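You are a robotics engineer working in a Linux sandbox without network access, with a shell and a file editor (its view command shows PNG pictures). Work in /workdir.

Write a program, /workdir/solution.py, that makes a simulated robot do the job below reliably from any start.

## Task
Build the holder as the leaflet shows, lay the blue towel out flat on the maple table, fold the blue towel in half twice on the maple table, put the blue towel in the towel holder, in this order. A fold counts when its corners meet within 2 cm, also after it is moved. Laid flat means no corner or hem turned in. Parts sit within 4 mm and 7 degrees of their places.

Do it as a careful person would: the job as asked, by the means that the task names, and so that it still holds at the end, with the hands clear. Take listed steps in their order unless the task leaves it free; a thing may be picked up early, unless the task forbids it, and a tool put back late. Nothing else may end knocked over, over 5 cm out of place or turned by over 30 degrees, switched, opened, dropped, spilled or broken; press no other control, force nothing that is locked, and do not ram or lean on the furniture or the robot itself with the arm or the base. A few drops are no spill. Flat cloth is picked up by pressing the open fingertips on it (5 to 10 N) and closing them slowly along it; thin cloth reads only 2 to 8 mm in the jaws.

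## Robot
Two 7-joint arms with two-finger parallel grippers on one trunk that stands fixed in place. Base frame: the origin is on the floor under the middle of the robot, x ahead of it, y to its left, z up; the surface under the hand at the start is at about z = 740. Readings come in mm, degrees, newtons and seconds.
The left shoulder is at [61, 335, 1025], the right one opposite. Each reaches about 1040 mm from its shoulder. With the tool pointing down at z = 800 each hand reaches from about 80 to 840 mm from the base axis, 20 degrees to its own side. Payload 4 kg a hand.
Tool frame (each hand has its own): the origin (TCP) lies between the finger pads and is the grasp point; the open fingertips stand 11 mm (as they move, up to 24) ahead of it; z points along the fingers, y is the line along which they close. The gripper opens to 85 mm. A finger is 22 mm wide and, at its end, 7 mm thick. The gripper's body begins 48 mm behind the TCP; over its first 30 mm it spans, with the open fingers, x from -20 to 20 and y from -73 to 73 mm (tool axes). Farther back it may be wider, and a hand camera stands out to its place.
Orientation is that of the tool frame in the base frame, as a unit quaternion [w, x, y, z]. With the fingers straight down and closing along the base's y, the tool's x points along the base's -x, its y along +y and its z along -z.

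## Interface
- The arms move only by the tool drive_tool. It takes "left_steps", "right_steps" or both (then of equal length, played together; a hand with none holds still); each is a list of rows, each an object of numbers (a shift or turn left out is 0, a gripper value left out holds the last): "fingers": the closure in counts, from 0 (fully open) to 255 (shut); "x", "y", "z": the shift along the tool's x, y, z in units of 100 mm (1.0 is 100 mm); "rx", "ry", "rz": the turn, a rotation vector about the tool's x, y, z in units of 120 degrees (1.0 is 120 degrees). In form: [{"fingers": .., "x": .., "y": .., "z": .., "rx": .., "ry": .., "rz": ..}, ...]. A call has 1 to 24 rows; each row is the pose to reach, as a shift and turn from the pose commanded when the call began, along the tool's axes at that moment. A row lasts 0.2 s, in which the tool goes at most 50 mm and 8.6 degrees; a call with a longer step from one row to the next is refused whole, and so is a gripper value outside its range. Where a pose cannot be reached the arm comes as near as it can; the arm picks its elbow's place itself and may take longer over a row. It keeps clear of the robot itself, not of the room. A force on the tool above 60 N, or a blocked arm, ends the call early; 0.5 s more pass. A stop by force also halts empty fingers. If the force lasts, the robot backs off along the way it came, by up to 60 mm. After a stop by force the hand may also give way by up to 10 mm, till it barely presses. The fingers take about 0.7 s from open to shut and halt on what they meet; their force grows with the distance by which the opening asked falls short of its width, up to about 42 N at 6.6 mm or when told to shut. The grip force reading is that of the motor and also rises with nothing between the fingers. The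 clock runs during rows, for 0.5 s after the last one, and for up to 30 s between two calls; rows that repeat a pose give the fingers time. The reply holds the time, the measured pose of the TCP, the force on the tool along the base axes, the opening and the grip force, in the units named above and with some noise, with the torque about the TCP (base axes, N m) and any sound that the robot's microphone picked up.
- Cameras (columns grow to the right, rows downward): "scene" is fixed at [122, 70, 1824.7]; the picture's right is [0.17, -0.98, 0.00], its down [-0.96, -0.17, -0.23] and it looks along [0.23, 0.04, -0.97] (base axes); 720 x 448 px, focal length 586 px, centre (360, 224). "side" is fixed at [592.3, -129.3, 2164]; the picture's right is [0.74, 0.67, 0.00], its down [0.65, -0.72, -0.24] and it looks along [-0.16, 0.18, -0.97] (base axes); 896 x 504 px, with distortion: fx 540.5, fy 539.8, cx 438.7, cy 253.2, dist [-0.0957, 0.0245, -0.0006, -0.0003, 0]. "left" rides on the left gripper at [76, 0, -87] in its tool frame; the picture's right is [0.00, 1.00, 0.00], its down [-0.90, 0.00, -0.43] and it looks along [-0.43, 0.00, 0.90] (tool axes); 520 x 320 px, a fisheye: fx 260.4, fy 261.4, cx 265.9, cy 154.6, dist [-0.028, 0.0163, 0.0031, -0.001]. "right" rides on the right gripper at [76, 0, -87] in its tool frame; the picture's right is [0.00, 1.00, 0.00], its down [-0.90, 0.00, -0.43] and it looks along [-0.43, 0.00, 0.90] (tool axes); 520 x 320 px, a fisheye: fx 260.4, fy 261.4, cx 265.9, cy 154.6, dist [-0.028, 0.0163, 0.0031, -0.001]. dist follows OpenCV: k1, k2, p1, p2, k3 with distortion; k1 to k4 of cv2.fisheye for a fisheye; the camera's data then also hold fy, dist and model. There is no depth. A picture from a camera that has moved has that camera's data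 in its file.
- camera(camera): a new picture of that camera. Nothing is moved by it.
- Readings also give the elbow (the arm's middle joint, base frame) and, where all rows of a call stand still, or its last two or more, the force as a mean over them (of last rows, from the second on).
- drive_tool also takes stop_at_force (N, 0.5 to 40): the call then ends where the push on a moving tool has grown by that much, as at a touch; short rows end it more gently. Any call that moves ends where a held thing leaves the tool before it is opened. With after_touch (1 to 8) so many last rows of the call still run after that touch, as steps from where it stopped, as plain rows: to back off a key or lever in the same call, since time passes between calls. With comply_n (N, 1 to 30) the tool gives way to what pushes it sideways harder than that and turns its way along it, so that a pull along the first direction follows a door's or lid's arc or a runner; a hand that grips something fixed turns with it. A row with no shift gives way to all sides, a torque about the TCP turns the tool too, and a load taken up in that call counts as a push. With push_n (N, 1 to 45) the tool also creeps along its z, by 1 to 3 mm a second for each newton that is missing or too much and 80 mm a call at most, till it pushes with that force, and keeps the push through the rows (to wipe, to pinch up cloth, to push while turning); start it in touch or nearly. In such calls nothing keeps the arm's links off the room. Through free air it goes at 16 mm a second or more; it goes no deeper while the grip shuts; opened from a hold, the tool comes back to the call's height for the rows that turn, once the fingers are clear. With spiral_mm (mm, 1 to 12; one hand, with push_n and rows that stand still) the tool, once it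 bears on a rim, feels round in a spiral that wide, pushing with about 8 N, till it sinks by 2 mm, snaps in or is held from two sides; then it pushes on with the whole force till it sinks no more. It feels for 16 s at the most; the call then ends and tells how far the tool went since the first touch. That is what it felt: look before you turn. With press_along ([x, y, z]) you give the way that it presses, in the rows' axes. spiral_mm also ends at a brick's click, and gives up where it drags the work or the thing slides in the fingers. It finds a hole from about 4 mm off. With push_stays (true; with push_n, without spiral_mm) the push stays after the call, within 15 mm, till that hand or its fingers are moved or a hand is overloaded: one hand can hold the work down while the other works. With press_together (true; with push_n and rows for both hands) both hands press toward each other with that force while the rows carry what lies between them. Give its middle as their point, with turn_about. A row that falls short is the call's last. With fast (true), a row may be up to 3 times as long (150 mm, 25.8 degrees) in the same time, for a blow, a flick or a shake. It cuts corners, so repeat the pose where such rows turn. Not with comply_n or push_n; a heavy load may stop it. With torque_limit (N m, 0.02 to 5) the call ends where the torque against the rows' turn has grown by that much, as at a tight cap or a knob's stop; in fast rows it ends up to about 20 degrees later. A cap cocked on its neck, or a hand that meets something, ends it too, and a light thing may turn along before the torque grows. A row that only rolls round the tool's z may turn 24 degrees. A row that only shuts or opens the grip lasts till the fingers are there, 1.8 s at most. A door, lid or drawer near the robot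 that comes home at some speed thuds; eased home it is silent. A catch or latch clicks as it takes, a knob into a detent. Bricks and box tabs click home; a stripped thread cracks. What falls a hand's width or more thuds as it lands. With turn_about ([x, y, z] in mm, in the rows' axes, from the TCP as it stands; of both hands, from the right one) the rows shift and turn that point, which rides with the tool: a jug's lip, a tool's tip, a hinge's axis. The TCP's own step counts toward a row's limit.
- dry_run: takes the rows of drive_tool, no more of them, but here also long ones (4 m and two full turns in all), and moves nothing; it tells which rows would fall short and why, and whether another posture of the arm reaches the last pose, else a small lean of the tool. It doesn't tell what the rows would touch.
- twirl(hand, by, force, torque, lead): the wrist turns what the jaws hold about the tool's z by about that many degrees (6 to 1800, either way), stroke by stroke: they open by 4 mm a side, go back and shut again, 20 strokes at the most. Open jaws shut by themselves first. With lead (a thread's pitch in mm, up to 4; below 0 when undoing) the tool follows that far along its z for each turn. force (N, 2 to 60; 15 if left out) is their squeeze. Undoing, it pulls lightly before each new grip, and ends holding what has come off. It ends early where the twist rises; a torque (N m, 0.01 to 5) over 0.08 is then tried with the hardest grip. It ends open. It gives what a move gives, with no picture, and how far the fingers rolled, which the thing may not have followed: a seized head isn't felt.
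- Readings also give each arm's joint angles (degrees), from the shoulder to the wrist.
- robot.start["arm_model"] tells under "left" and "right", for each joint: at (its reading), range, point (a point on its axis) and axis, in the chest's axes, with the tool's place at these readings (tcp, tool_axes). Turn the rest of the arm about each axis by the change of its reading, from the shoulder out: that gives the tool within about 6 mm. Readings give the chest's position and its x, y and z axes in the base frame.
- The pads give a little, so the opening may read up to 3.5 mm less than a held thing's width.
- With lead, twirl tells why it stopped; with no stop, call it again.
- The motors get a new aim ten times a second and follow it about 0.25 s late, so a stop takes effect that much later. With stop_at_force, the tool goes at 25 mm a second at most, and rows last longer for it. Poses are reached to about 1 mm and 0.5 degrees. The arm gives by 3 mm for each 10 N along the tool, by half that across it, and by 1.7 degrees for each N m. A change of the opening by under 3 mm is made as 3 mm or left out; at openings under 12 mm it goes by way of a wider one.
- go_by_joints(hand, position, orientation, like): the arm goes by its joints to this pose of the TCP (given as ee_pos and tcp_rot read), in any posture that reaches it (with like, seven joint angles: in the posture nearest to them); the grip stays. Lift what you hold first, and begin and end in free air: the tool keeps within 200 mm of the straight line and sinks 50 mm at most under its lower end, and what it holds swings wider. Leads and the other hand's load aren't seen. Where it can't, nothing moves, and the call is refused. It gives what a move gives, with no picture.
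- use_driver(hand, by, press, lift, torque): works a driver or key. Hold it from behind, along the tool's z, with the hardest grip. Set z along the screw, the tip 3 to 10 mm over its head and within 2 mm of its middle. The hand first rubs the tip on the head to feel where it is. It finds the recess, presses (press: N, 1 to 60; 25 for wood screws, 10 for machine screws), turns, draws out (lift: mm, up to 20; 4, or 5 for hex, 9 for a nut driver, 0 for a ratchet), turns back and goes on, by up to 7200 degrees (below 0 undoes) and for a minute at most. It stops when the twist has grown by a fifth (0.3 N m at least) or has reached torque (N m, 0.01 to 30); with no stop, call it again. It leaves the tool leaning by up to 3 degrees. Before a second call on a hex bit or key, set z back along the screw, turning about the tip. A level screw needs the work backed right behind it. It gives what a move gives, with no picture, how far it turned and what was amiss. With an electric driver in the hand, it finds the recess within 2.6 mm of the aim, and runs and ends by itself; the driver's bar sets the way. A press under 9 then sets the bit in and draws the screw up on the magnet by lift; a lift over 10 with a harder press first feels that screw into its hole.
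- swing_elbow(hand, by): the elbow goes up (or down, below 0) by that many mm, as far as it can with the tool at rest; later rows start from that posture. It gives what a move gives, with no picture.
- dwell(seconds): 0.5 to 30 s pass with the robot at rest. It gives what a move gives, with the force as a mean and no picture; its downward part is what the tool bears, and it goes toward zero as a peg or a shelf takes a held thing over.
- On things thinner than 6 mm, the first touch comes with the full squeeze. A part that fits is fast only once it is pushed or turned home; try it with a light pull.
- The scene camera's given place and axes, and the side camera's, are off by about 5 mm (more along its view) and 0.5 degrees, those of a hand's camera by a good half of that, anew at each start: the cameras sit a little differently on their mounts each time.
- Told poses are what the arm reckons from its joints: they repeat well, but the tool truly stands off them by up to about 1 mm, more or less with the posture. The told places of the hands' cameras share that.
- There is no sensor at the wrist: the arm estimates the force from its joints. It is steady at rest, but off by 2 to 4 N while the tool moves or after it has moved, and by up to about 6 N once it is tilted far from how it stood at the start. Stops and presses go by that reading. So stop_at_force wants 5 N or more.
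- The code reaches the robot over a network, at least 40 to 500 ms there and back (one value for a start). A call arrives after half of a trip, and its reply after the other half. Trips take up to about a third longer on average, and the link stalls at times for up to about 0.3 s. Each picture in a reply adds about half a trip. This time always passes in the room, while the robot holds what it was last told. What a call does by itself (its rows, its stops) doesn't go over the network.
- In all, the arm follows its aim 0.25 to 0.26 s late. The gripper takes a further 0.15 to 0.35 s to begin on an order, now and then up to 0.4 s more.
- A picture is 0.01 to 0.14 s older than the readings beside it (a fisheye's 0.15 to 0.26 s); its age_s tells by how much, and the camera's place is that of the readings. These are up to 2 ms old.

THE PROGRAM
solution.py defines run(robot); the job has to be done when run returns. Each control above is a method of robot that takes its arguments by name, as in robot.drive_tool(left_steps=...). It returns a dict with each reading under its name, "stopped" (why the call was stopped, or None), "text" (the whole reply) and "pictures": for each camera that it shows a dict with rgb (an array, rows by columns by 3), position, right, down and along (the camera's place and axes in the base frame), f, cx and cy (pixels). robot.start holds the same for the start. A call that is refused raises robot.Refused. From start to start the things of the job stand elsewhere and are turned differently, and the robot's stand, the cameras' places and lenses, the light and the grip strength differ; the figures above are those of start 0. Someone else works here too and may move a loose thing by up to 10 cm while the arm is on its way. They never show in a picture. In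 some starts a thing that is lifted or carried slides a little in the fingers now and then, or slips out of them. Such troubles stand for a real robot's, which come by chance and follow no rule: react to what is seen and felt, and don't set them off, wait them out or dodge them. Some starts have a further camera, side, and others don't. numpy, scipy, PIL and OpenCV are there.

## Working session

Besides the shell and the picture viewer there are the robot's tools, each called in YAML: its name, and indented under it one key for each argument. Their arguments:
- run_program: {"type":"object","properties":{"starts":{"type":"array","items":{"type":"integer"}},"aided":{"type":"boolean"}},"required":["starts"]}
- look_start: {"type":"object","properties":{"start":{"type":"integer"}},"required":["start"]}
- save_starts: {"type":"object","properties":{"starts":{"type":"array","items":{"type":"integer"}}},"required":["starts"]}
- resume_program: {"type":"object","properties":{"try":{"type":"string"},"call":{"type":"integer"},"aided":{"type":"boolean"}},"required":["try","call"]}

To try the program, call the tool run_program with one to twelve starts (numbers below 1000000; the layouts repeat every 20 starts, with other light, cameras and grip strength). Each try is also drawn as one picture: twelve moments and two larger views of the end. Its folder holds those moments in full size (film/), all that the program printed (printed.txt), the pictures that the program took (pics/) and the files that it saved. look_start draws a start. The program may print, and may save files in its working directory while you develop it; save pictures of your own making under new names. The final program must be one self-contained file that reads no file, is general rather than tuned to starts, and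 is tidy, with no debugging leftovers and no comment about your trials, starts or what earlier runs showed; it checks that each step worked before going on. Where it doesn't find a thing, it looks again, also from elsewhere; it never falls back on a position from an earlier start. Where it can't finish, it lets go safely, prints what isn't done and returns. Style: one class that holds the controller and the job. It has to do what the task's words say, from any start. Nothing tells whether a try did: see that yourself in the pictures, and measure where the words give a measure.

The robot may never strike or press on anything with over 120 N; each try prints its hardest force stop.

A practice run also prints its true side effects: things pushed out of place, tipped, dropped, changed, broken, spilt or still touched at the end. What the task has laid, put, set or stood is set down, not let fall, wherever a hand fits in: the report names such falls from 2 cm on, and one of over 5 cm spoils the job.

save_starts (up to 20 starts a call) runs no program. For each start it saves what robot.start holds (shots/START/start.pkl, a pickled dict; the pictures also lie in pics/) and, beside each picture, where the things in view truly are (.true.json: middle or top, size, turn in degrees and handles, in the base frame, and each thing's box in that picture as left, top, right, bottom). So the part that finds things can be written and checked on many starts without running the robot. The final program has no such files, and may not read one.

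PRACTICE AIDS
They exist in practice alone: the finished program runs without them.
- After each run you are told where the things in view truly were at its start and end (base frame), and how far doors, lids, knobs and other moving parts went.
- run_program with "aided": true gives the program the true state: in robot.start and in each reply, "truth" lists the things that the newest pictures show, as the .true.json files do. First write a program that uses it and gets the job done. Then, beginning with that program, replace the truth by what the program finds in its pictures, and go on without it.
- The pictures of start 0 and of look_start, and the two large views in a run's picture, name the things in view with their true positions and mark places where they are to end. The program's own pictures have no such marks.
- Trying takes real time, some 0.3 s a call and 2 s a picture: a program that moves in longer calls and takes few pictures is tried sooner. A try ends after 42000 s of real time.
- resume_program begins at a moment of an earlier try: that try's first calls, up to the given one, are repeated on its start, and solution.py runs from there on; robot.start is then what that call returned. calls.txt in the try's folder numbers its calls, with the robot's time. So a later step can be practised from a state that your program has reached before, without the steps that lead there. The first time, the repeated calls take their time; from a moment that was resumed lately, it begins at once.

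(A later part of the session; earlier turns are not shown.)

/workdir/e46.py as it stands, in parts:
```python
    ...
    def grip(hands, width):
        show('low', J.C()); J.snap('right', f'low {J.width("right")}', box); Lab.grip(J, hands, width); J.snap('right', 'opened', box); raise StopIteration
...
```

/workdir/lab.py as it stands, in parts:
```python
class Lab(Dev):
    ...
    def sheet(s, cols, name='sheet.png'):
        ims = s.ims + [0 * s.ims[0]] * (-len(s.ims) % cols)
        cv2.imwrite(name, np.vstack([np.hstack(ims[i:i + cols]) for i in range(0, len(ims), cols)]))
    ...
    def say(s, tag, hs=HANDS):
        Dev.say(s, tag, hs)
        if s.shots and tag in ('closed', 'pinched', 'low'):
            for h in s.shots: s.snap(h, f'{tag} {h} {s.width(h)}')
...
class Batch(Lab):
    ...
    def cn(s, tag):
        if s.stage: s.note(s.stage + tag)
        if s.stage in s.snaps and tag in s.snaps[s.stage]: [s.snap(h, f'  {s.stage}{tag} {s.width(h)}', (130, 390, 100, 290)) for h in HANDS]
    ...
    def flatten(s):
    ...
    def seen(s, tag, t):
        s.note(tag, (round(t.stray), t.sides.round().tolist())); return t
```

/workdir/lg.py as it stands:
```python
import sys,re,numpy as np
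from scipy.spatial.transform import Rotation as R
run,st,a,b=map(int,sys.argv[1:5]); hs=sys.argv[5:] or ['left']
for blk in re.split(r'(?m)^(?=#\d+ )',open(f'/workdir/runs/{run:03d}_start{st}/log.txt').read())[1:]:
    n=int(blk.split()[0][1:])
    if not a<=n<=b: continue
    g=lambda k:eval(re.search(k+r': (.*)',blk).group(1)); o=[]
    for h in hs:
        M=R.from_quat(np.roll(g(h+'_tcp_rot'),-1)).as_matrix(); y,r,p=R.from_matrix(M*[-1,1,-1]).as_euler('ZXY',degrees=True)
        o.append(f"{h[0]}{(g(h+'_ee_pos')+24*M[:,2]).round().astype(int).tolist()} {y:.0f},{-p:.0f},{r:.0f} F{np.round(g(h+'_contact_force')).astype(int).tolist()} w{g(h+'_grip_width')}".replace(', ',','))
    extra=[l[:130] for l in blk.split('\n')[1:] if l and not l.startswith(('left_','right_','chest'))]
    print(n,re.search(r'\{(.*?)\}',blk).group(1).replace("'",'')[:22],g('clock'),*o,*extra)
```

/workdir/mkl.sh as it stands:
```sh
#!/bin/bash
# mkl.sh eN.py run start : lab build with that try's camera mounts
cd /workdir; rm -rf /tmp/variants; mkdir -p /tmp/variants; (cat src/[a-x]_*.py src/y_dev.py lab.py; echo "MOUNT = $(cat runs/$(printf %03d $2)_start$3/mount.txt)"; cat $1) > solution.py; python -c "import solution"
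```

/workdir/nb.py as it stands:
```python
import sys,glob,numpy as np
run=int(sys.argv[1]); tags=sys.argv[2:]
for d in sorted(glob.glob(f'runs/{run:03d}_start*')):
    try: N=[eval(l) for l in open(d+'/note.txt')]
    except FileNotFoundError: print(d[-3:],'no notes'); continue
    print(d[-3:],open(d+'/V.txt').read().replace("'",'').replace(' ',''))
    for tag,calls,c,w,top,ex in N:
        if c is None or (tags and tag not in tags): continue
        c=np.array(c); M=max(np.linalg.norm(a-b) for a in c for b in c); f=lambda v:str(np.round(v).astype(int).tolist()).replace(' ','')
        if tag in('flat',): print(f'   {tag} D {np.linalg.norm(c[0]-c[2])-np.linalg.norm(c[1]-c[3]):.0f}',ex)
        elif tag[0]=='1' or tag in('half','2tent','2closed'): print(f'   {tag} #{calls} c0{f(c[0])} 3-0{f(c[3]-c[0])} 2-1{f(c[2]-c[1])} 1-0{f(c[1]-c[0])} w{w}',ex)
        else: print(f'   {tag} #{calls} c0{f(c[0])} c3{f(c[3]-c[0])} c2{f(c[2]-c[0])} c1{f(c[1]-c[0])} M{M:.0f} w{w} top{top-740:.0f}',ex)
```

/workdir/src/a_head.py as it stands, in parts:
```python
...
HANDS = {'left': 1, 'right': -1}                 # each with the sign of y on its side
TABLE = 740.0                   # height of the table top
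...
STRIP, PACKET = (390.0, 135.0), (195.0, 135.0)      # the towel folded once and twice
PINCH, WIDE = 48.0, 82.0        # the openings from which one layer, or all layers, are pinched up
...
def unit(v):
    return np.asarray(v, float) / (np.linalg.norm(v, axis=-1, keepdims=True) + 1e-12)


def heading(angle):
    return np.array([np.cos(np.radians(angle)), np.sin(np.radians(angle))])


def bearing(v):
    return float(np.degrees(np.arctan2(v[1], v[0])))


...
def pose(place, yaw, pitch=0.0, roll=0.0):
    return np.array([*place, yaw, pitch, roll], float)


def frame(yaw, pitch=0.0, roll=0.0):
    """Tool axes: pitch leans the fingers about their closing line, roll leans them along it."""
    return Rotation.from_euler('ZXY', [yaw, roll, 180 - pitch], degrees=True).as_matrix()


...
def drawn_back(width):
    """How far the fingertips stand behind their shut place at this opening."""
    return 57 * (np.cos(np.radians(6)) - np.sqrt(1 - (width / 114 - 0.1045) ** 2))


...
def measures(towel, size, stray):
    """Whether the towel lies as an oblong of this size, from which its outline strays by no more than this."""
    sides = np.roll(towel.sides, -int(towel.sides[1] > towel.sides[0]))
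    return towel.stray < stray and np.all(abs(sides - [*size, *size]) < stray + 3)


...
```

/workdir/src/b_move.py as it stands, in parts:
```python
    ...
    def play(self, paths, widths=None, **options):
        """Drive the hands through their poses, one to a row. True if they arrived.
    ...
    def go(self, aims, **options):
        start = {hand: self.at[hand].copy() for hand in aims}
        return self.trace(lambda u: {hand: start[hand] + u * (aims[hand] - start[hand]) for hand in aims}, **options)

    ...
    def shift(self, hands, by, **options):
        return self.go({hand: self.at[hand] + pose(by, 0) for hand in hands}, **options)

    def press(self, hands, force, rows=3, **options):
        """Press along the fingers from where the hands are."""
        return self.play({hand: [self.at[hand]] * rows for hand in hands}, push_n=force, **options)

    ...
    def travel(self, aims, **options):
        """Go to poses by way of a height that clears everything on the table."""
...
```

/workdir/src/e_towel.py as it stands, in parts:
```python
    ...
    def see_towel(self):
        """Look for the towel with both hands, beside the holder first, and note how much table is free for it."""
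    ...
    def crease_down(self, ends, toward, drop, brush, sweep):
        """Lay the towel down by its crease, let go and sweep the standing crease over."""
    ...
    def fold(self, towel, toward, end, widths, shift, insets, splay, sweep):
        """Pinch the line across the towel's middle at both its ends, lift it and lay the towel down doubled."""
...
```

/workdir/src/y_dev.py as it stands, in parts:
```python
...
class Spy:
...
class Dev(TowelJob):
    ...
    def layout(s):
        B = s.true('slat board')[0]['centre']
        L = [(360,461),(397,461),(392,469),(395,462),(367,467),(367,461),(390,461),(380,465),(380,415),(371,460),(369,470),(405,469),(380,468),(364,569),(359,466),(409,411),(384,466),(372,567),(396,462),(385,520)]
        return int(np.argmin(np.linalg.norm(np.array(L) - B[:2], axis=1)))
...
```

```bash
cd /workdir; cat t23.py; python nb.py 73 2hung 2low packet 3closed 3hung 3low stowed | cut -c1-150
```

```text
import pickle,sys,cv2,numpy as np,glob
fs=sorted(glob.glob(sys.argv[1]))[-int(sys.argv[2]):]
ims=[cv2.resize(pickle.load(open(f,'rb'))['rgb'][...,::-1],None,fx=1.5,fy=1.5,interpolation=cv2.INTER_CUBIC) for f in fs]
cv2.imwrite('v/a.png',np.hstack(ims))
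220 {pinch:(56,56,14),inset:15,bite:44}
   2hung #204 c0[411,206,773] c3[1,-3,9] c2[-22,-2,10] c1[-20,-10,4] M24 w[4.9, 4.9] top177 
   2low #207 c0[487,209,742] c3[-5,-1,2] c2[-21,-2,-1] c1[-3,-11,-1] M21 w[5.2, 3.8] top29 
   packet #217 c0[496,203,742] c3[-5,0,2] c2[-21,0,-1] c1[-4,-10,-1] M21 w[85.0, 85.0] top22 (3, [140.0, 193.0, 142.0, 197.0])
   3closed #225 c0[511,198,742] c3[-13,2,3] c2[-21,1,-1] c1[-4,-10,-1] M21 w[6.3, 4.9] top29 
   3hung #228 c0[403,208,827] c3[2,5,20] c2[-23,-4,3] c1[-14,-6,4] M32 w[5.2, 4.5] top226 
   3low #232 c0[241,-149,762] c3[1,-16,2] c2[9,-4,-2] c1[9,-1,0] M17 w[4.9, 4.9] top45 
   stowed #241 c0[240,-149,762] c3[1,-15,2] c2[10,-4,-2] c1[10,-1,0] M17 w[24.1, 85.0] top40 (6, [148.0, 197.0, 138.0, 210.0])
221 {pinch:(52,52,0),inset:15,bite:44}
   2hung #199 c0[409,212,770] c3[1,-1,4] c2[-29,-6,7] c1[-26,-7,4] M31 w[4.8, 3.5] top171 
   2low #202 c0[488,213,743] c3[1,0,2] c2[-15,-4,-2] c1[-6,-7,-2] M17 w[5.1, 3.8] top29 
   packet #212 c0[488,213,743] c3[2,-1,2] c2[-15,-4,-2] c1[-5,-7,-2] M18 w[85.1, 84.8] top18 (3, [139.0, 199.0, 141.0, 199.0])
   3closed #220 c0[491,215,743] c3[-1,-2,2] c2[-15,-3,-2] c1[-5,-6,-2] M15 w[12.5, 6.4] top27 
   3hung #223 c0[398,80,778] c3[2,119,66] c2[-26,123,53] c1[-25,23,-7] M136 w[12.2, 4.5] top229 
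   3low #227 c0[479,-126,823] c3[-164,18,-61] c2[-159,27,-63] c1[-35,23,-32] M176 w[12.5, 3.8] top88 
   stowed #236 c0[477,-141,822] c3[-163,32,-60] c2[-157,41,-62] c1[-30,38,-16] M177 w[24.3, 85.1] top82 (65, [192.0, 147.0, 203.0, 209.0])
222 {pinch:(52,64,0),inset:15,bite:44}
   2hung #203 c0[445,133,741] c3[-21,60,34] c2[-51,67,31] c1[-83,23,0] M90 w[2.9, 3.8] top174 
   2low #206 c0[522,109,750] c3[-37,79,-7] c2[-38,80,-9] c1[-69,26,-9] M89 w[2.9, 3.8] top47 
   packet #216 c0[524,108,745] c3[-39,81,-2] c2[-40,82,-4] c1[-71,27,-4] M91 w[85.1, 85.1] top48 (59, [140.0, 185.0, 199.0, 201.0])
   3closed #224 c0[523,113,744] c3[-35,78,0] c2[-38,86,-3] c1[-71,21,-3] M94 w[9.3, 9.0] top47 
   3hung #227 c0[378,78,757] c3[40,98,95] c2[13,129,73] c1[-18,35,13] M149 w[9.0, 4.8] top229 
   3low #231 c0[401,-89,835] c3[-118,-20,-72] c2[-135,-19,-75] c1[-14,23,-40] M156 w[2.9, 4.5] top95 
   stowed #240 c0[400,-135,834] c3[-118,27,-72] c2[-135,27,-74] c1[-15,53,-2] M156 w[23.7, 85.1] top94 (69, [198.0, 141.0, 215.0, 221.0])
223 {pinch:(56,56,14),inset:36,bite:44}
   2hung #291 c0[407,191,771] c3[-1,5,9] c2[-20,10,14] c1[-15,-1,4] M26 w[4.3, 5.1] top177 
   2low #294 c0[489,193,742] c3[-2,3,1] c2[-19,8,-1] c1[-3,-5,-1] M21 w[4.3, 4.3] top32 
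   packet #304 c0[494,190,742] c3[-2,3,1] c2[-19,9,-1] c1[-4,-5,-1] M21 w[85.0, 85.0] top27 (7, [140.0, 200.0, 139.0, 199.0])
   3closed #312 c0[506,183,742] c3[-51,5,3] c2[-18,9,-1] c1[-4,-5,-1] M51 w[8.2, 4.3] top36 
   3hung #315 c0[403,189,830] c3[33,-9,57] c2[-14,11,4] c1[-8,7,4] M74 w[5.9, 3.9] top231 
   3low #319 c0[284,-105,763] c3[-15,-41,1] c2[-5,-9,-3] c1[2,-3,-3] M44 w[5.5, 4.3] top50 
   stowed #328 c0[289,-100,763] c3[-17,-37,0] c2[-6,-9,-3] c1[1,-3,-3] M41 w[23.8, 84.6] top48 (17, [195.0, 139.0, 200.0, 150.0])
224 no notes
225 {pinch:(52,64,0),inset:36,bite:44}
   2hung #200 c0[454,86,741] c3[-42,85,32] c2[-70,96,33] c1[-87,46,0] M123 w[2.4, 4.1] top180 
   2low #203 c0[524,68,741] c3[-40,103,4] c2[-50,114,0] c1[-72,58,0] M124 w[2.8, 4.3] top53 
   packet #213 c0[525,68,743] c3[-52,97,3] c2[-51,114,-2] c1[-73,58,-2] M125 w[85.3, 85.3] top46 (67, [152.0, 201.0, 211.0, 194.0])
   3closed #221 c0[527,65,743] c3[-49,97,1] c2[-48,114,-2] c1[-70,59,-2] M124 w[4.3, 6.9] top45 
   3hung #224 c0[403,15,762] c3[7,147,86] c2[-23,155,47] c1[-66,47,-4] M170 w[2.4, 3.2] top238 
   3low #228 c0[401,-82,780] c3[-142,-99,-17] c2[-158,-89,-20] c1[-78,-26,10] M182 w[2.4, 3.2] top83 
   stowed #237 c0[399,-78,782] c3[-142,-101,-20] c2[-157,-93,-22] c1[-76,-25,14] M184 w[24.4, 85.3] top81 (34, [182.0, 196.0, 198.0, 207.0])
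226 {pinch:(56,56,14),inset:15,bite:54}
   2hung #201 c0[409,228,772] c3[2,0,11] c2[-17,0,9] c1[-15,-6,2] M20 w[5.5, 3.7] top176 
   2low #204 c0[486,232,741] c3[-5,-1,3] c2[-20,0,0] c1[-4,-9,0] M20 w[4.8, 3.9] top28 
   packet #214 c0[491,229,741] c3[-5,-1,3] c2[-20,0,0] c1[-5,-8,0] M20 w[85.1, 85.1] top19 (3, [138.0, 196.0, 140.0, 198.0])
   3closed #222 c0[492,233,742] c3[-6,-2,2] c2[-21,0,-1] c1[-5,-8,-1] M21 w[3.9, 6.0] top36 
   3hung #225 c0[427,220,836] c3[5,5,25] c2[-29,-3,-19] c1[-22,0,0] M56 w[3.9, 6.0] top228 
   3low #229 c0[252,-159,766] c3[-2,-17,-3] c2[0,8,5] c1[1,-2,-2] M26 w[3.9, 4.8] top57 
   stowed #238 c0[254,-155,767] c3[-2,-14,-3] c2[1,5,4] c1[1,-4,-3] M20 w[23.9, 84.9] top55 (6, [151.0, 193.0, 130.0, 203.0])
227 {pinch:(52,52,0),inset:15,bite:54}
   2hung #199 c0[443,132,741] c3[-22,50,34] c2[-61,58,37] c1[-87,-5,0] M92 w[2.4, 4.0] top172 
   2low #202 c0[541,96,741] c3[-54,89,1] c2[-66,97,0] c1[-95,17,0] M117 w[2.4, 4.4] top37 
   packet #212 c0[542,97,741] c3[-56,89,2] c2[-68,96,0] c1[-96,16,0] M118 w[85.2, 85.2] top36 (70, [146.0, 206.0, 209.0, 203.0])
   3closed #220 c0[547,96,741] c3[-60,88,3] c2[-72,97,0] c1[-100,17,0] M121 w[8.8, 7.2] top36 
   3hung #223 c0[433,59,794] c3[-18,116,58] c2[-34,130,57] c1[-20,36,-6] M146 w[8.4, 6.4] top230 
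   3low #227 c0[385,-126,816] c3[-148,-4,-55] c2[-154,-8,-56] c1[-48,-1,-12] M164 w[7.2, 6.4] top76 
   stowed #236 c0[400,-119,807] c3[-151,-10,-47] c2[-161,-16,-47] c1[-52,-6,-6] M168 w[24.0, 85.2] top67 (40, [192.0, 163.0, 204.0, 179.0])
228 {pinch:(52,64,0),inset:15,bite:54}
   2hung #218 c0[415,146,768] c3[0,-1,9] c2[-27,5,12] c1[-22,3,7] M30 w[3.6, 3.6] top178 
   2low #221 c0[487,146,743] c3[-5,-1,2] c2[-16,5,-2] c1[-8,3,-2] M17 w[4.0, 3.6] top31 
   packet #231 c0[496,144,743] c3[-6,0,3] c2[-16,5,-2] c1[-8,3,-2] M17 w[85.1, 84.8] top16 (6, [137.0, 202.0, 141.0, 192.0])
   3closed #239 c0[507,136,744] c3[-16,5,2] c2[-16,7,-3] c1[-8,3,-3] M18 w[7.3, 5.0] top40 
   3hung #242 c0[427,142,832] c3[-2,2,21] c2[-35,5,-12] c1[-23,4,2] M47 w[5.9, 4.3] top232 
   3low #246 c0[290,-150,765] c3[-10,-16,1] c2[-6,6,-5] c1[-3,-4,-3] M23 w[5.0, 5.3] top62 
   stowed #255 c0[290,-150,764] c3[-8,-14,2] c2[-6,6,-4] c1[-3,-4,-2] M21 w[24.1, 85.1] top45 (13, [187.0, 147.0, 222.0, 156.0])
229 no notes
230 {pinch:(52,52,0),inset:36,bite:54}
   2hung #208 c0[408,161,770] c3[2,-6,5] c2[-30,10,4] c1[-27,4,5] M36 w[6.4, 4.0] top171 
   2low #211 c0[489,159,743] c3[-4,-2,2] c2[-15,14,-2] c1[-6,5,-2] M21 w[6.7, 4.5] top31 
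   packet #221 c0[491,158,743] c3[-2,-2,2] c2[-14,14,-2] c1[-5,5,-2] M20 w[84.8, 85.1] top20 (11, [142.0, 207.0, 138.0, 196.0])
   3closed #229 c0[498,156,743] c3[-10,1,3] c2[-15,14,-2] c1[-6,5,-2] M21 w[6.1, 10.9] top36 
   3hung #232 c0[413,161,826] c3[-1,-4,28] c2[-20,18,-3] c1[-16,14,2] M42 w[4.0, 9.6] top229 
   3low #236 c0[278,-137,764] c3[-3,-21,1] c2[-19,-4,-4] c1[-15,-5,-2] M24 w[4.0, 9.6] top60 
   stowed #245 c0[280,-129,764] c3[-4,-20,2] c2[-20,-3,-4] c1[-15,-5,-2] M24 w[24.0, 84.8] top45 (14, [145.0, 195.0, 143.0, 204.0])
231 {pinch:(52,64,0),inset:36,bite:54}
   2hung #204 c0[453,107,741] c3[-42,51,33] c2[-70,59,37] c1[-55,15,16] M99 w[2.4, 3.2] top180 
   2low #207 c0[548,85,741] c3[-63,82,0] c2[-81,83,0] c1[-66,33,0] M116 w[2.8, 3.2] top42 
   packet #217 c0[552,90,741] c3[-62,71,0] c2[-87,77,0] c1[-69,30,0] M116 w[85.3, 85.3] top26 (45, [156.0, 178.0, 213.0, 209.0])
   3closed #225 c0[557,82,741] c3[-63,77,0] c2[-87,82,0] c1[-70,35,0] M120 w[8.0, 6.4] top37 
   3hung #228 c0[450,33,775] c3[-39,123,78] c2[-44,140,94] c1[-37,25,31] M174 w[8.0, 4.1] top229 
   3low #232 c0[373,-89,795] c3[-132,-66,-35] c2[-140,-86,-35] c1[-29,-25,4] M168 w[7.6, 4.3] top73 
   stowed #241 c0[383,-108,824] c3[-135,-44,-64] c2[-145,-62,-64] c1[-19,-18,-21] M170 w[23.7, 85.3] top85 (76, [192.0, 173.0, 197.0, 219.0])
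```

```bash
cd /workdir; grep -l "rehang\|scoop(" e*.py; for f in $(grep -l "^shut " runs/0*/printed.txt | tail -8); do echo $f; grep -v "^ \|Trace\|SystemE" $f | cut -c1-130 | head -14; done
```

```text
e49.py
e52.py
runs/050_start128/printed.txt
SEE p2 stray 9 sides [133. 398. 136. 398.] mid [409. 123.] | open 0.51 top 759 L 398 389 S 11 8 D 396 391 [[355,-78,1],[347,-71,1]
shut open 0.47 top 766 L 382 372 S 11 8 D 380 374 [[371,-71,1],[363,-63,1],[365,309,6],[371,311,1]] #10 
up open 0.48 top 775 L 382 372 S 11 7 D 380 374 [[371,-71,1],[363,-63,1],[365,309,5],[371,311,1]] #11 
up open 0.47 top 793 L 372 363 S 10 7 D 370 365 [[372,-65,1],[365,-58,1],[365,305,5],[371,307,1]] #12 
up open 0.45 top 808 L 359 349 S 11 7 D 357 351 [[374,-59,1],[366,-51,1],[366,298,5],[372,300,1]] #13 
down open 0.46 top 778 L 362 352 S 11 8 D 360 354 [[374,-60,1],[367,-52,1],[366,300,5],[373,302,1]] #14 
shut #19  l: [454.7 122.  758.2] w6.4 r: [361.8 121.6 743.9] w3.9
up #20  l: [456.7 123.3 788.4] w6.4 r: [361.3 121.  786.9] w3.7
hung open 0.08 top 971 L 27 17 S 33 34 D 42 35 [[371,116,17],[354,127,43],[347,142,40],[375,143,20]] #21 
low #24  l: [456.4 211.1 751.7] w6.0 r: [364.1 210.4 752.5] w3.7
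low open 0.26 top 781 L 25 10 S 35 40 D 36 45 [[353,39,1],[331,66,1],[339,72,1],[374,52,1]] #24 
end open 0.28 top 771 L 26 10 S 34 41 D 35 46 [[349,40,1],[329,67,1],[337,73,1],[372,52,1]] #26 

runs/051_start128/printed.txt
SEE p2 stray 10 sides [132. 398. 136. 398.] mid [409. 123.] | open 0.51 top 759 L 398 389 S 11 8 D 396 391 [[355,-78,1],[347,-71,1
shut open 0.48 top 763 L 386 377 S 10 6 D 385 378 [[375,-69,1],[369,-61,1],[381,316,5],[385,317,1]] #10 
up open 0.45 top 805 L 369 359 S 10 5 D 367 361 [[378,-61,1],[372,-53,1],[382,306,5],[385,308,1]] #11 
up open 0.35 top 856 L 293 279 S 13 6 D 290 282 [[386,-29,1],[380,-18,2],[379,261,5],[382,264,1]] #12 
up open 0.21 top 907 L 171 156 S 12 7 D 168 160 [[396,24,1],[391,35,2],[381,191,5],[385,195,1]] #13 
up open 0.12 top 956 L 71 44 S 38 45 D 42 87 [[434,80,1],[397,80,9],[417,118,2],[448,150,1]] #14 
low #19  l: [456.1 210.2 749.4] w2.1 r: [ 338.3 -559.1  959.6] w85.1
low open 0.27 top 795 L 32 35 S 75 67 D 61 86 [[452,60,28],[384,45,1],[399,77,2],[466,71,1]] #19 
end open 0.29 top 794 L 34 38 S 74 68 D 62 90 [[450,51,25],[381,38,1],[397,72,1],[465,69,1]] #21 

runs/065_start153/printed.txt
start    [348,64,741] c1[-3,6,1] c2[-1,399,7] c3[5,397,0] M399
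pinched 6.5 in [31 27 43 43] x [7 10 -2 -1]
hung     [355,96,1031] c1[0,1,18] c2[-34,47,-264] c3[-14,34,-270] M290
laid     [358,334,762] c1[5,1,15] c2[-38,-234,-21] c3[-14,-242,-21] M246
over     [348,223,787] c1[0,2,18] c2[-28,-123,-46] c3[-4,-131,-46] M148
above    [344,179,744] c1[4,-19,3] c2[-24,-79,-3] c3[0,-87,-3] M87
down     [352,189,744] c1[-3,-27,3] c2[-27,-87,-3] c3[-3,-95,-3] M95
opened   [354,183,744] c1[-6,-31,-1] c2[-26,-88,-3] c3[-2,-96,-3] M96
folded   [354,183,744] c1[-6,-31,-1] c2[-26,-88,-3] c3[-2,-96,-3] M96
calls 32 6.084144905660514 [140.8 190.3 139.3 200.8]
down [ 0.   0.  -2.5  0.   0.   0. ]
pinned   [354,181,744] c1[-6,-32,-1] c2[-26,-89,-3] c3[-1,-97,-3] M97
shut     [354,181,744] c1[-5,-31,-1] c2[-25,-88,-3] c3[-1,-96,-3] M96
hung     [366,206,847] c1[-13,7,-58] c2[-32,18,-90] c3[-9,12,-93] M97
runs/066_start153/printed.txt
start    [348,64,741] c1[-3,6,1] c2[-1,399,7] c3[5,397,0] M399
pulled in [-24 -25 26 26] x [-3 -3 6 7]
A [419.8 383.9 747.1 -91.9 -40.    0. ] B [ 421.5  434.6  754.7 -181.9    0.    43. ]
down [ 0.7  0.2  5.9  0.   0.3 -0.2]
arch in [5 6 -2 -3] x [0 0 12 13] [-0.8  3.6  1.6]
in in [5 6 3 1] x [0 0 13 27] None
reopened in [5 6 0 1] x [0 0 13 27]
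shut 7.9 in [5 6 4 2] x [0 0 9 26]
lifted   [360,141,741] c1[-11,23,2] c2[0,318,190] c3[-9,360,17] M370
over     [360,141,741] c1[-11,23,2] c2[10,35,77] c3[-44,166,0] M172
low      [360,141,742] c1[-11,23,1] c2[44,23,2] c3[-44,166,-1] M172
opened   [360,141,742] c1[-11,23,2] c2[46,24,2] c3[-44,166,-1] M172
out      [360,141,742] c1[-11,23,2] c2[46,22,2] c3[-44,166,-1] M172
folded   [360,141,742] c1[-11,23,2] c2[46,22,2] c3[-44,166,-1] M172
runs/067_start153/printed.txt
start    [348,64,741] c1[-3,6,1] c2[-1,399,7] c3[5,397,0] M399
shut 3.6 in [13 14 31 15] x [0 -1 4 18] [  0.5 -43.1   1.7]
up 3.6 in [13 14 50 27] x [0 -1 1 13]
top      [348,77,741] c1[-4,7,1] c2[-4,155,139] c3[17,185,123] M223
low      [348,77,741] c1[-4,8,2] c2[0,13,27] c3[17,50,28] M60
opened   [348,77,741] c1[-4,8,2] c2[-8,20,22] c3[-5,53,8] M54
out      [348,77,741] c1[-4,8,2] c2[-8,19,22] c3[-5,52,8] M53
folded   [348,77,741] c1[-4,8,2] c2[-8,19,22] c3[-5,52,8] M53
calls 20 7.515383260615201 [133.9 177.  141.8 183.2]
runs/068_start153/printed.txt
start    along [-55 15 91 -51] across [-101 -24 130 -5] z [1 1 1 1] M272 top 71
{'bite': 27} 38 [160. 237. 109. 223.]
shut     along [-64 15 109 -60] across [-90 -25 108 7] z [1 1 1 5] M263 top 77
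hung     [460,146,741] c1[-57,86,0] c2[-73,61,220] c3[-2,-11,76] M240
end      along [-40 36 68 -64] across [-56 2 110 -55] z [1 2 1 16] M212 top 72
{'bite': 15, 'shake': 25} 36 [147. 157. 203. 153.]
shut     along [-44 32 81 -69] across [-54 4 100 -50] z [1 2 1 17] M212 top 59
hung     [466,176,741] c1[-69,66,1] c2[14,-19,175] c3[11,3,21] M211
shaken   [466,176,741] c1[-70,66,1] c2[12,-16,172] c3[3,1,19] M207
end      along [-26 73 -4 -44] across [-27 -25 133 -81] z [1 2 6 11] M218 top 65
{'bite': 15, 'shake': 25} 17 [183. 224. 119. 175.]
shut     along [-29 71 10 -52] across [-22 -31 116 -63] z [1 2 1 15] M190 top 64
hung     [464,181,742] c1[-96,31,0] c2[10,19,168] c3[-38,16,18] M199
shaken   [464,180,742] c1[-95,33,0] c2[10,19,167] c3[-15,-4,14] M198
runs/069_start153/printed.txt
start    along [5 7 -9 -3] across [14 10 -15 -9] z [1 6 1 3] M33 top 35
{'bite': 27} 17 [198. 158. 192. 134.]
shut     along [6 8 -10 -4] across [15 10 -16 -9] z [1 6 1 3] M34 top 32
hung     [413,159,741] c1[-28,6,39] c2[-38,36,18] c3[-34,26,18] M55
end      along [34 1 -20 -15] across [10 -4 -9 2] z [1 8 1 2] M57 top 46
{'bite': 15, 'shake': 25} 14 [203. 140. 180. 135.]
shut     along [32 2 -19 -15] across [11 -4 -8 2] z [1 8 1 2] M55 top 49
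hung     [405,172,741] c1[-53,-9,58] c2[-55,12,29] c3[-39,5,21] M79
shaken   [416,184,741] c1[-67,-30,59] c2[-67,-3,29] c3[-46,-12,20] M94
end      along [28 -7 -18 -3] across [22 -24 -13 14] z [1 6 1 1] M58 top 37
{'bite': 15, 'shake': 25} 22 [204. 137. 199. 138.]
shut     along [29 -7 -19 -4] across [22 -23 -13 14] z [1 6 1 1] M60 top 33
hung     [396,152,741] c1[-54,7,58] c2[-58,37,33] c3[-44,25,28] M80
shaken   [392,154,741] c1[-49,-2,58] c2[-54,30,31] c3[-40,17,27] M76
```

```bash
cd /workdir; for s in 220 226 228 221; do grep "^closed" runs/073_start$s/say.txt | tail -3 | cut -c1-130; done; python lg.py 73 226 213 226 left right | cut -c1-130; python lg.py 73 226 193 200 left right | cut -c1-130
```

```text
closed #180 t395(1486)  l: [516.3 159.7 741.7] F[-1.2, -1.4, 6.9] w3.5 r: [269.2 164.7 741.2] F[0.3, -3.0, 7.7] w3.1
closed #201 t447(1883)  l: [400.8 189.3 749.3] F[-0.2, 0.3, -1.8] w4.9 r: [399.8  25.4 747.4] F[-0.8, -1.1, 1.5] w4.9
closed #225 t500(2149)  l: [394.8 187.2 744.8] F[-2.3, -2.9, 6.3] w6.3 r: [392.7  33.4 745.6] F[-2.0, 0.7, 8.0] w4.9
closed #177 t400(1559)  l: [517.3 177.3 741.5] F[0.2, -1.6, 6.5] w2.8 r: [268.8 180.9 741.4] F[-0.3, -1.2, 6.8] w2.3
closed #198 t454(1977)  l: [401.3 213.5 748.9] F[0.6, -0.7, 0.8] w5.5 r: [398.4  47.3 746.8] F[-2.2, 0.4, -0.7] w3.7
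closed #222 t510(2220)  l: [403.5 213.2 744.2] F[-4.1, -3.2, 7.3] w3.9 r: [401.4  58.7 745.6] F[-3.9, 4.7, 7.3] w6.0
closed #196 t471(1813)  l: [517.9 113.7 741.7] F[-0.2, 0.3, 6.8] w2.6 r: [272.1 123.1 741.6] F[-0.4, -2.1, 7.4] w2.6
closed #215 t527(2161)  l: [403.8 140.8 744.9] F[-1.3, 0.5, 7.2] w5.9 r: [400.5 -23.9 742.5] F[0.2, 0.4, 6.3] w3.6
closed #239 t590(2469)  l: [407.2 136.9 744.2] F[-6.1, -1.4, 7.1] w7.3 r: [391.6 -12.6 745.4] F[0.1, 0.7, 6.8] w5.0
closed #177 t385(1495)  l: [514.4 165.3 741.4] F[0.9, 0.1, 8.2] w3.5 r: [266.6 167.  741.8] F[-1.4, -1.3, 5.7] w2.9
closed #196 t427(1810)  l: [399.6 198.7 743. ] F[-2.0, 0.8, 8.2] w4.8 r: [400.   31.8 742.4] F[-1.7, -0.5, 7.7] w3.8
closed #220 t476(2107)  l: [392.3 196.2 744.7] F[-2.4, -1.2, 5.6] w12.5 r: [394.2  41.2 745.1] F[-3.2, 1.2, 8.5] w6.4
215  490.9 l[340,560,960] -180,0,-0 F[-1,-1,-1] w85.1 r[332,75,1046] -180,-11,0 F[-1,1,1] w85.1 left joints allow a turn about the
216  493.3 l[341,560,960] -180,0,-0 F[2,0,-1] w85.1 r[418,-187,940] -158,-7,-0 F[-1,0,2] w85.1 right joints allow a turn about the
218  498.4 l[375,216,900] 89,-0,-2 F[-1,-1,0] w62.3 r[371,56,900] 89,18,-2 F[-2,-1,2] w62.3 left joints allow a turn about the too
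219  499.8 l[374,217,785] 89,0,-2 F[0,0,-2] w62.3 r[371,56,788] 89,18,-2 F[0,1,2] w62.3 left joints allow a turn about the tool's 
220 stop_at_force: 9 502.6 l[376,216,737] 89,-0,-2 F[0,0,5] w62.8 r[371,58,739] 89,18,-2 F[-2,2,7] w62.3 left joints allow a turn 
221 push_n: 7 505.2 l[375,216,737] 89,-0,-2 F[2,1,8] w63.2 r[372,58,739] 89,18,-2 F[-2,2,8] w62.8 left joints allow a turn about t
222 push_n: 7 509.6 l[404,213,744] 89,-0,-2 F[-4,-3,7] w3.9 r[401,59,746] 89,18,-2 F[-4,5,7] w6.0 left joints allow a turn about t
223  512.3 l[404,214,746] 89,-0,-2 F[-2,-3,1] w3.9 r[401,58,746] 89,18,-2 F[-2,4,2] w6.0 left joints allow a turn about the tool's
224  514.1 l[404,215,781] 89,0,-2 F[1,-2,-1] w3.9 r[401,58,783] 89,18,-2 F[-1,2,2] w6.0 left joints allow a turn about the tool's 
225  517.2 l[404,214,938] 89,0,-2 F[-1,0,-1] w3.9 r[402,59,939] 89,18,-2 F[1,2,2] w6.0 left joints allow a turn about the tool's z
226  523.9 l[241,-111,937] -160,0,0 F[2,0,-1] w3.9 r[390,-57,939] -160,18,0 F[-1,0,1] w4.4 left joints allow a turn about the tool
193  435.2 l[399,214,786] -91,6,-0 F[-1,-1,-1] w55.9 r[399,47,786] 89,6,-0 F[1,1,2] w56.8 left joints allow a turn about the tool'
194 stop_at_force: 9 438.2 l[400,214,739] -90,6,-0 F[-2,-1,0] w55.9 r[398,48,740] 89,6,-0 F[0,0,2] w56.8 left joints allow a turn 
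195 push_n: 7 440.0 l[400,214,739] -90,6,0 F[-1,1,8] w56.4 r[399,48,738] 89,6,-0 F[-2,0,5] w56.8 left joints allow a turn about th
196 push_n: 7 445.8 l[401,214,744] -90,6,0 F[0,-2,7] w13.6 r[399,48,743] 90,6,-0 F[-2,0,6] w12.4 left joints allow a turn about th
197  447.3 l[399,214,747] -90,6,-0 F[1,0,-2] w12.9 r[398,47,747] 90,6,-0 F[-2,0,-1] w12.4 left joints allow a turn about the tool'
198  454.5 l[401,213,749] -90,6,-0 F[1,-1,1] w5.5 r[398,47,747] 90,6,-0 F[-2,0,-1] w3.7 left joints allow a turn about the tool's 
199  457.2 l[401,214,752] -90,6,-0 F[0,-2,-1] w5.5 r[398,47,751] 90,6,-0 F[-2,1,1] w3.7 left joints allow a turn about the tool's 
200  458.8 l[401,214,789] -90,6,-0 F[-1,-2,-2] w5.5 r[399,47,787] 90,6,-0 F[-2,1,2] w3.7 left joints allow a turn about the tool's
```

```bash
cd /workdir; cat > e58.py <<'E'
def scrape(J, t, bite, thick, push, most, pitches, insets=(25, 22)):
    right, left = sorted(sorted(t.corners, key=lambda c: c[0])[:2], key=lambda c: c[1])
    line, middle = unit(left - right), (left + right) / 2
    outward = heading(bearing(line) + 90); W = bite + 8
    def at(pin, pitch, w):
        roll = -min(most, np.degrees(np.arcsin(min(1, thick / (w + 7)))))
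        axes = frame(bearing(line) - 360, pitch, roll); o = axes[:, 1] * np.sign(axes[:2, 1] @ outward)
        return pose(pin + o * w / 2 + drawn_back(w) * axes[:, 2], bearing(line) - 360, pitch, roll)
    pins, ends, P = {}, {}, dict(zip(HANDS, pitches))
    for (hand, side), inset in zip(HANDS.items(), insets):
        offset, z = side * (np.linalg.norm(left - right) / 2 - inset), TABLE + 11 * abs(np.sin(np.radians(P[hand])))
        pins[hand] = np.array([*(middle + offset * line - bite * outward), z])
        ends[hand] = pose([365 + bite / 2 - 20, middle[1] + offset, z], -270, P[hand])
    aims = {h: at(pins[h], P[h], W) for h in HANDS}
    J.travel({h: a + pose([0, 0, 45], 0) for h, a in aims.items()}, widths=dict.fromkeys(HANDS, W))
    J.go(aims, step=8, stop_at_force=9); J.press(HANDS, push); J.say('touch'); J.cn('touch')
    rows = int(W / 4); ws = np.interp(np.arange(1, rows + 4), [0, rows], [W, 0])
    ok = J.play({h: [at(pins[h] + (J.at[h] - aims[h])[:3], P[h], w) for w in ws] for h in HANDS}, dict.fromkeys(HANDS, ws), push_n=push)
    if not ok: J.grip(HANDS, 0)
    J.say(f'closed {ok}'); J.cn('closed')
    J.shift(HANDS, [0, 0, 4], hold=2); J.shift(HANDS, [0, 0, 36], step=10)
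    drop = PACKET[1] - bite + 15
    J.go({h: pose(J.at[h][:3] + [0, 0, drop], *J.at[h][3:5]) for h in HANDS}, step=20); J.cn('hung')
    J.crease_down(ends, np.array([-1, 0]), drop, 45, 30)
def run(robot):
    J = Batch(Spy(robot)); k = J.layout() % 12; J.snaps = {'3': ('closed', 'hung', 'low'), '4': ('closed', 'hung', 'low')}
    V = dict(bite=(36, 50, 64)[k % 3], thick=(4.5, 7)[k // 3 % 2], push=(7, 12)[k // 6], most=15, pitches=((0, 18), (-3, 8))[k % 2])
    F = dict(w=(56, 60)[k % 2], ease=(7, 4)[k // 2 % 2])
    open('V.txt', 'w').write(repr((V, F)))
    try:
        t = J.seen('flat', J.flatten())
        J.stage = '1'
        J.fold(t, np.array([0, -1]), np.array([400, J.lane[0] + 95]), (PINCH, PINCH), 6, (13.5, 13.5), 0, 0)
        t = J.seen('half', J.see_towel())
        J.stage = '2'; J.GAP = 14; J.EASE = F['ease']
        J.fold(t, np.array([-1, 0]), np.array([365, t.middle[1]]), (F['w'],) * 2, 3, (18, 15), 5, 40)
        t = J.seen('packet', J.see_towel())
        for J.stage in '34':
            if not measures(t, PACKET, 25): break
            scrape(J, t, **V)
            t = J.seen('again', J.see_towel())
    except (RuntimeError, InterruptedError, robot.Refused) as e: print('FAILED', repr(e))
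    finally:
        if J.ims: J.sheet(12)
    if k == 0: raise SystemError
E
./mkl.sh e58.py 58 153; python mock.py 4 8
```

```text
4
t
127
calls
56
pics
29
CRASH Traceback (most recent call last):
  File "/workdir/mock.py", line 84, in <module>
    with contextlib.redirect_stdout(out): S.run(m)
                                          ~~~~~^^^
  File "/workdir/solution.py", line 1542, in run
    scrape(J, t, **V)
    ~~~~~~^^^^^^^^^^^
  File "/workdir/solution.py", line 1520, in scrape
    ok = J.play({h: [at(pins[h] + (J.at[h] - aims[h])[:3], P[h], w) for w in ws] for h in HANDS}, dict.fromkeys(HANDS, ws), push_n=push)
  File "/workdir/solution.py", line 1263, in play
    h = next(iter(paths)); who = sys._getframe(3).f_code.co_name + sys._getframe(4).f_code.co_name
                                                                   ~~~~~~~~~~~~~^^^
ValueError: call stack is not deep enough

8
t
128
calls
57
pics
30
CRASH Traceback (most recent call last):
  File "/workdir/mock.py", line 84, in <module>
    with contextlib.redirect_stdout(out): S.run(m)
                                          ~~~~~^^^
  File "/workdir/solution.py", line 1542, in run
    scrape(J, t, **V)
    ~~~~~~^^^^^^^^^^^
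  File "/workdir/solution.py", line 1520, in scrape
    ok = J.play({h: [at(pins[h] + (J.at[h] - aims[h])[:3], P[h], w) for w in ws] for h in HANDS}, dict.fromkeys(HANDS, ws), push_n=push)
  File "/workdir/solution.py", line 1263, in play
    h = next(iter(paths)); who = sys._getframe(3).f_code.co_name + sys._getframe(4).f_code.co_name
                                                                   ~~~~~~~~~~~~~^^^
ValueError: call stack is not deep enough
```

```bash
cd /workdir; sed -i 's/; who = sys._getframe(3).f_code.co_name + sys._getframe(4).f_code.co_name//' src/y_dev.py; ./mkl.sh e58.py 58 153; python mock.py 4 8 13
```

```text
4 t 195 calls 90 pics 54
8 t 198 calls 91 pics 55    MOCK lean right -4 [ 272. -305.  923.] 73
13 t 198 calls 91 pics 55    MOCK lean right 2 [ 290. -165.  924.] 73
```

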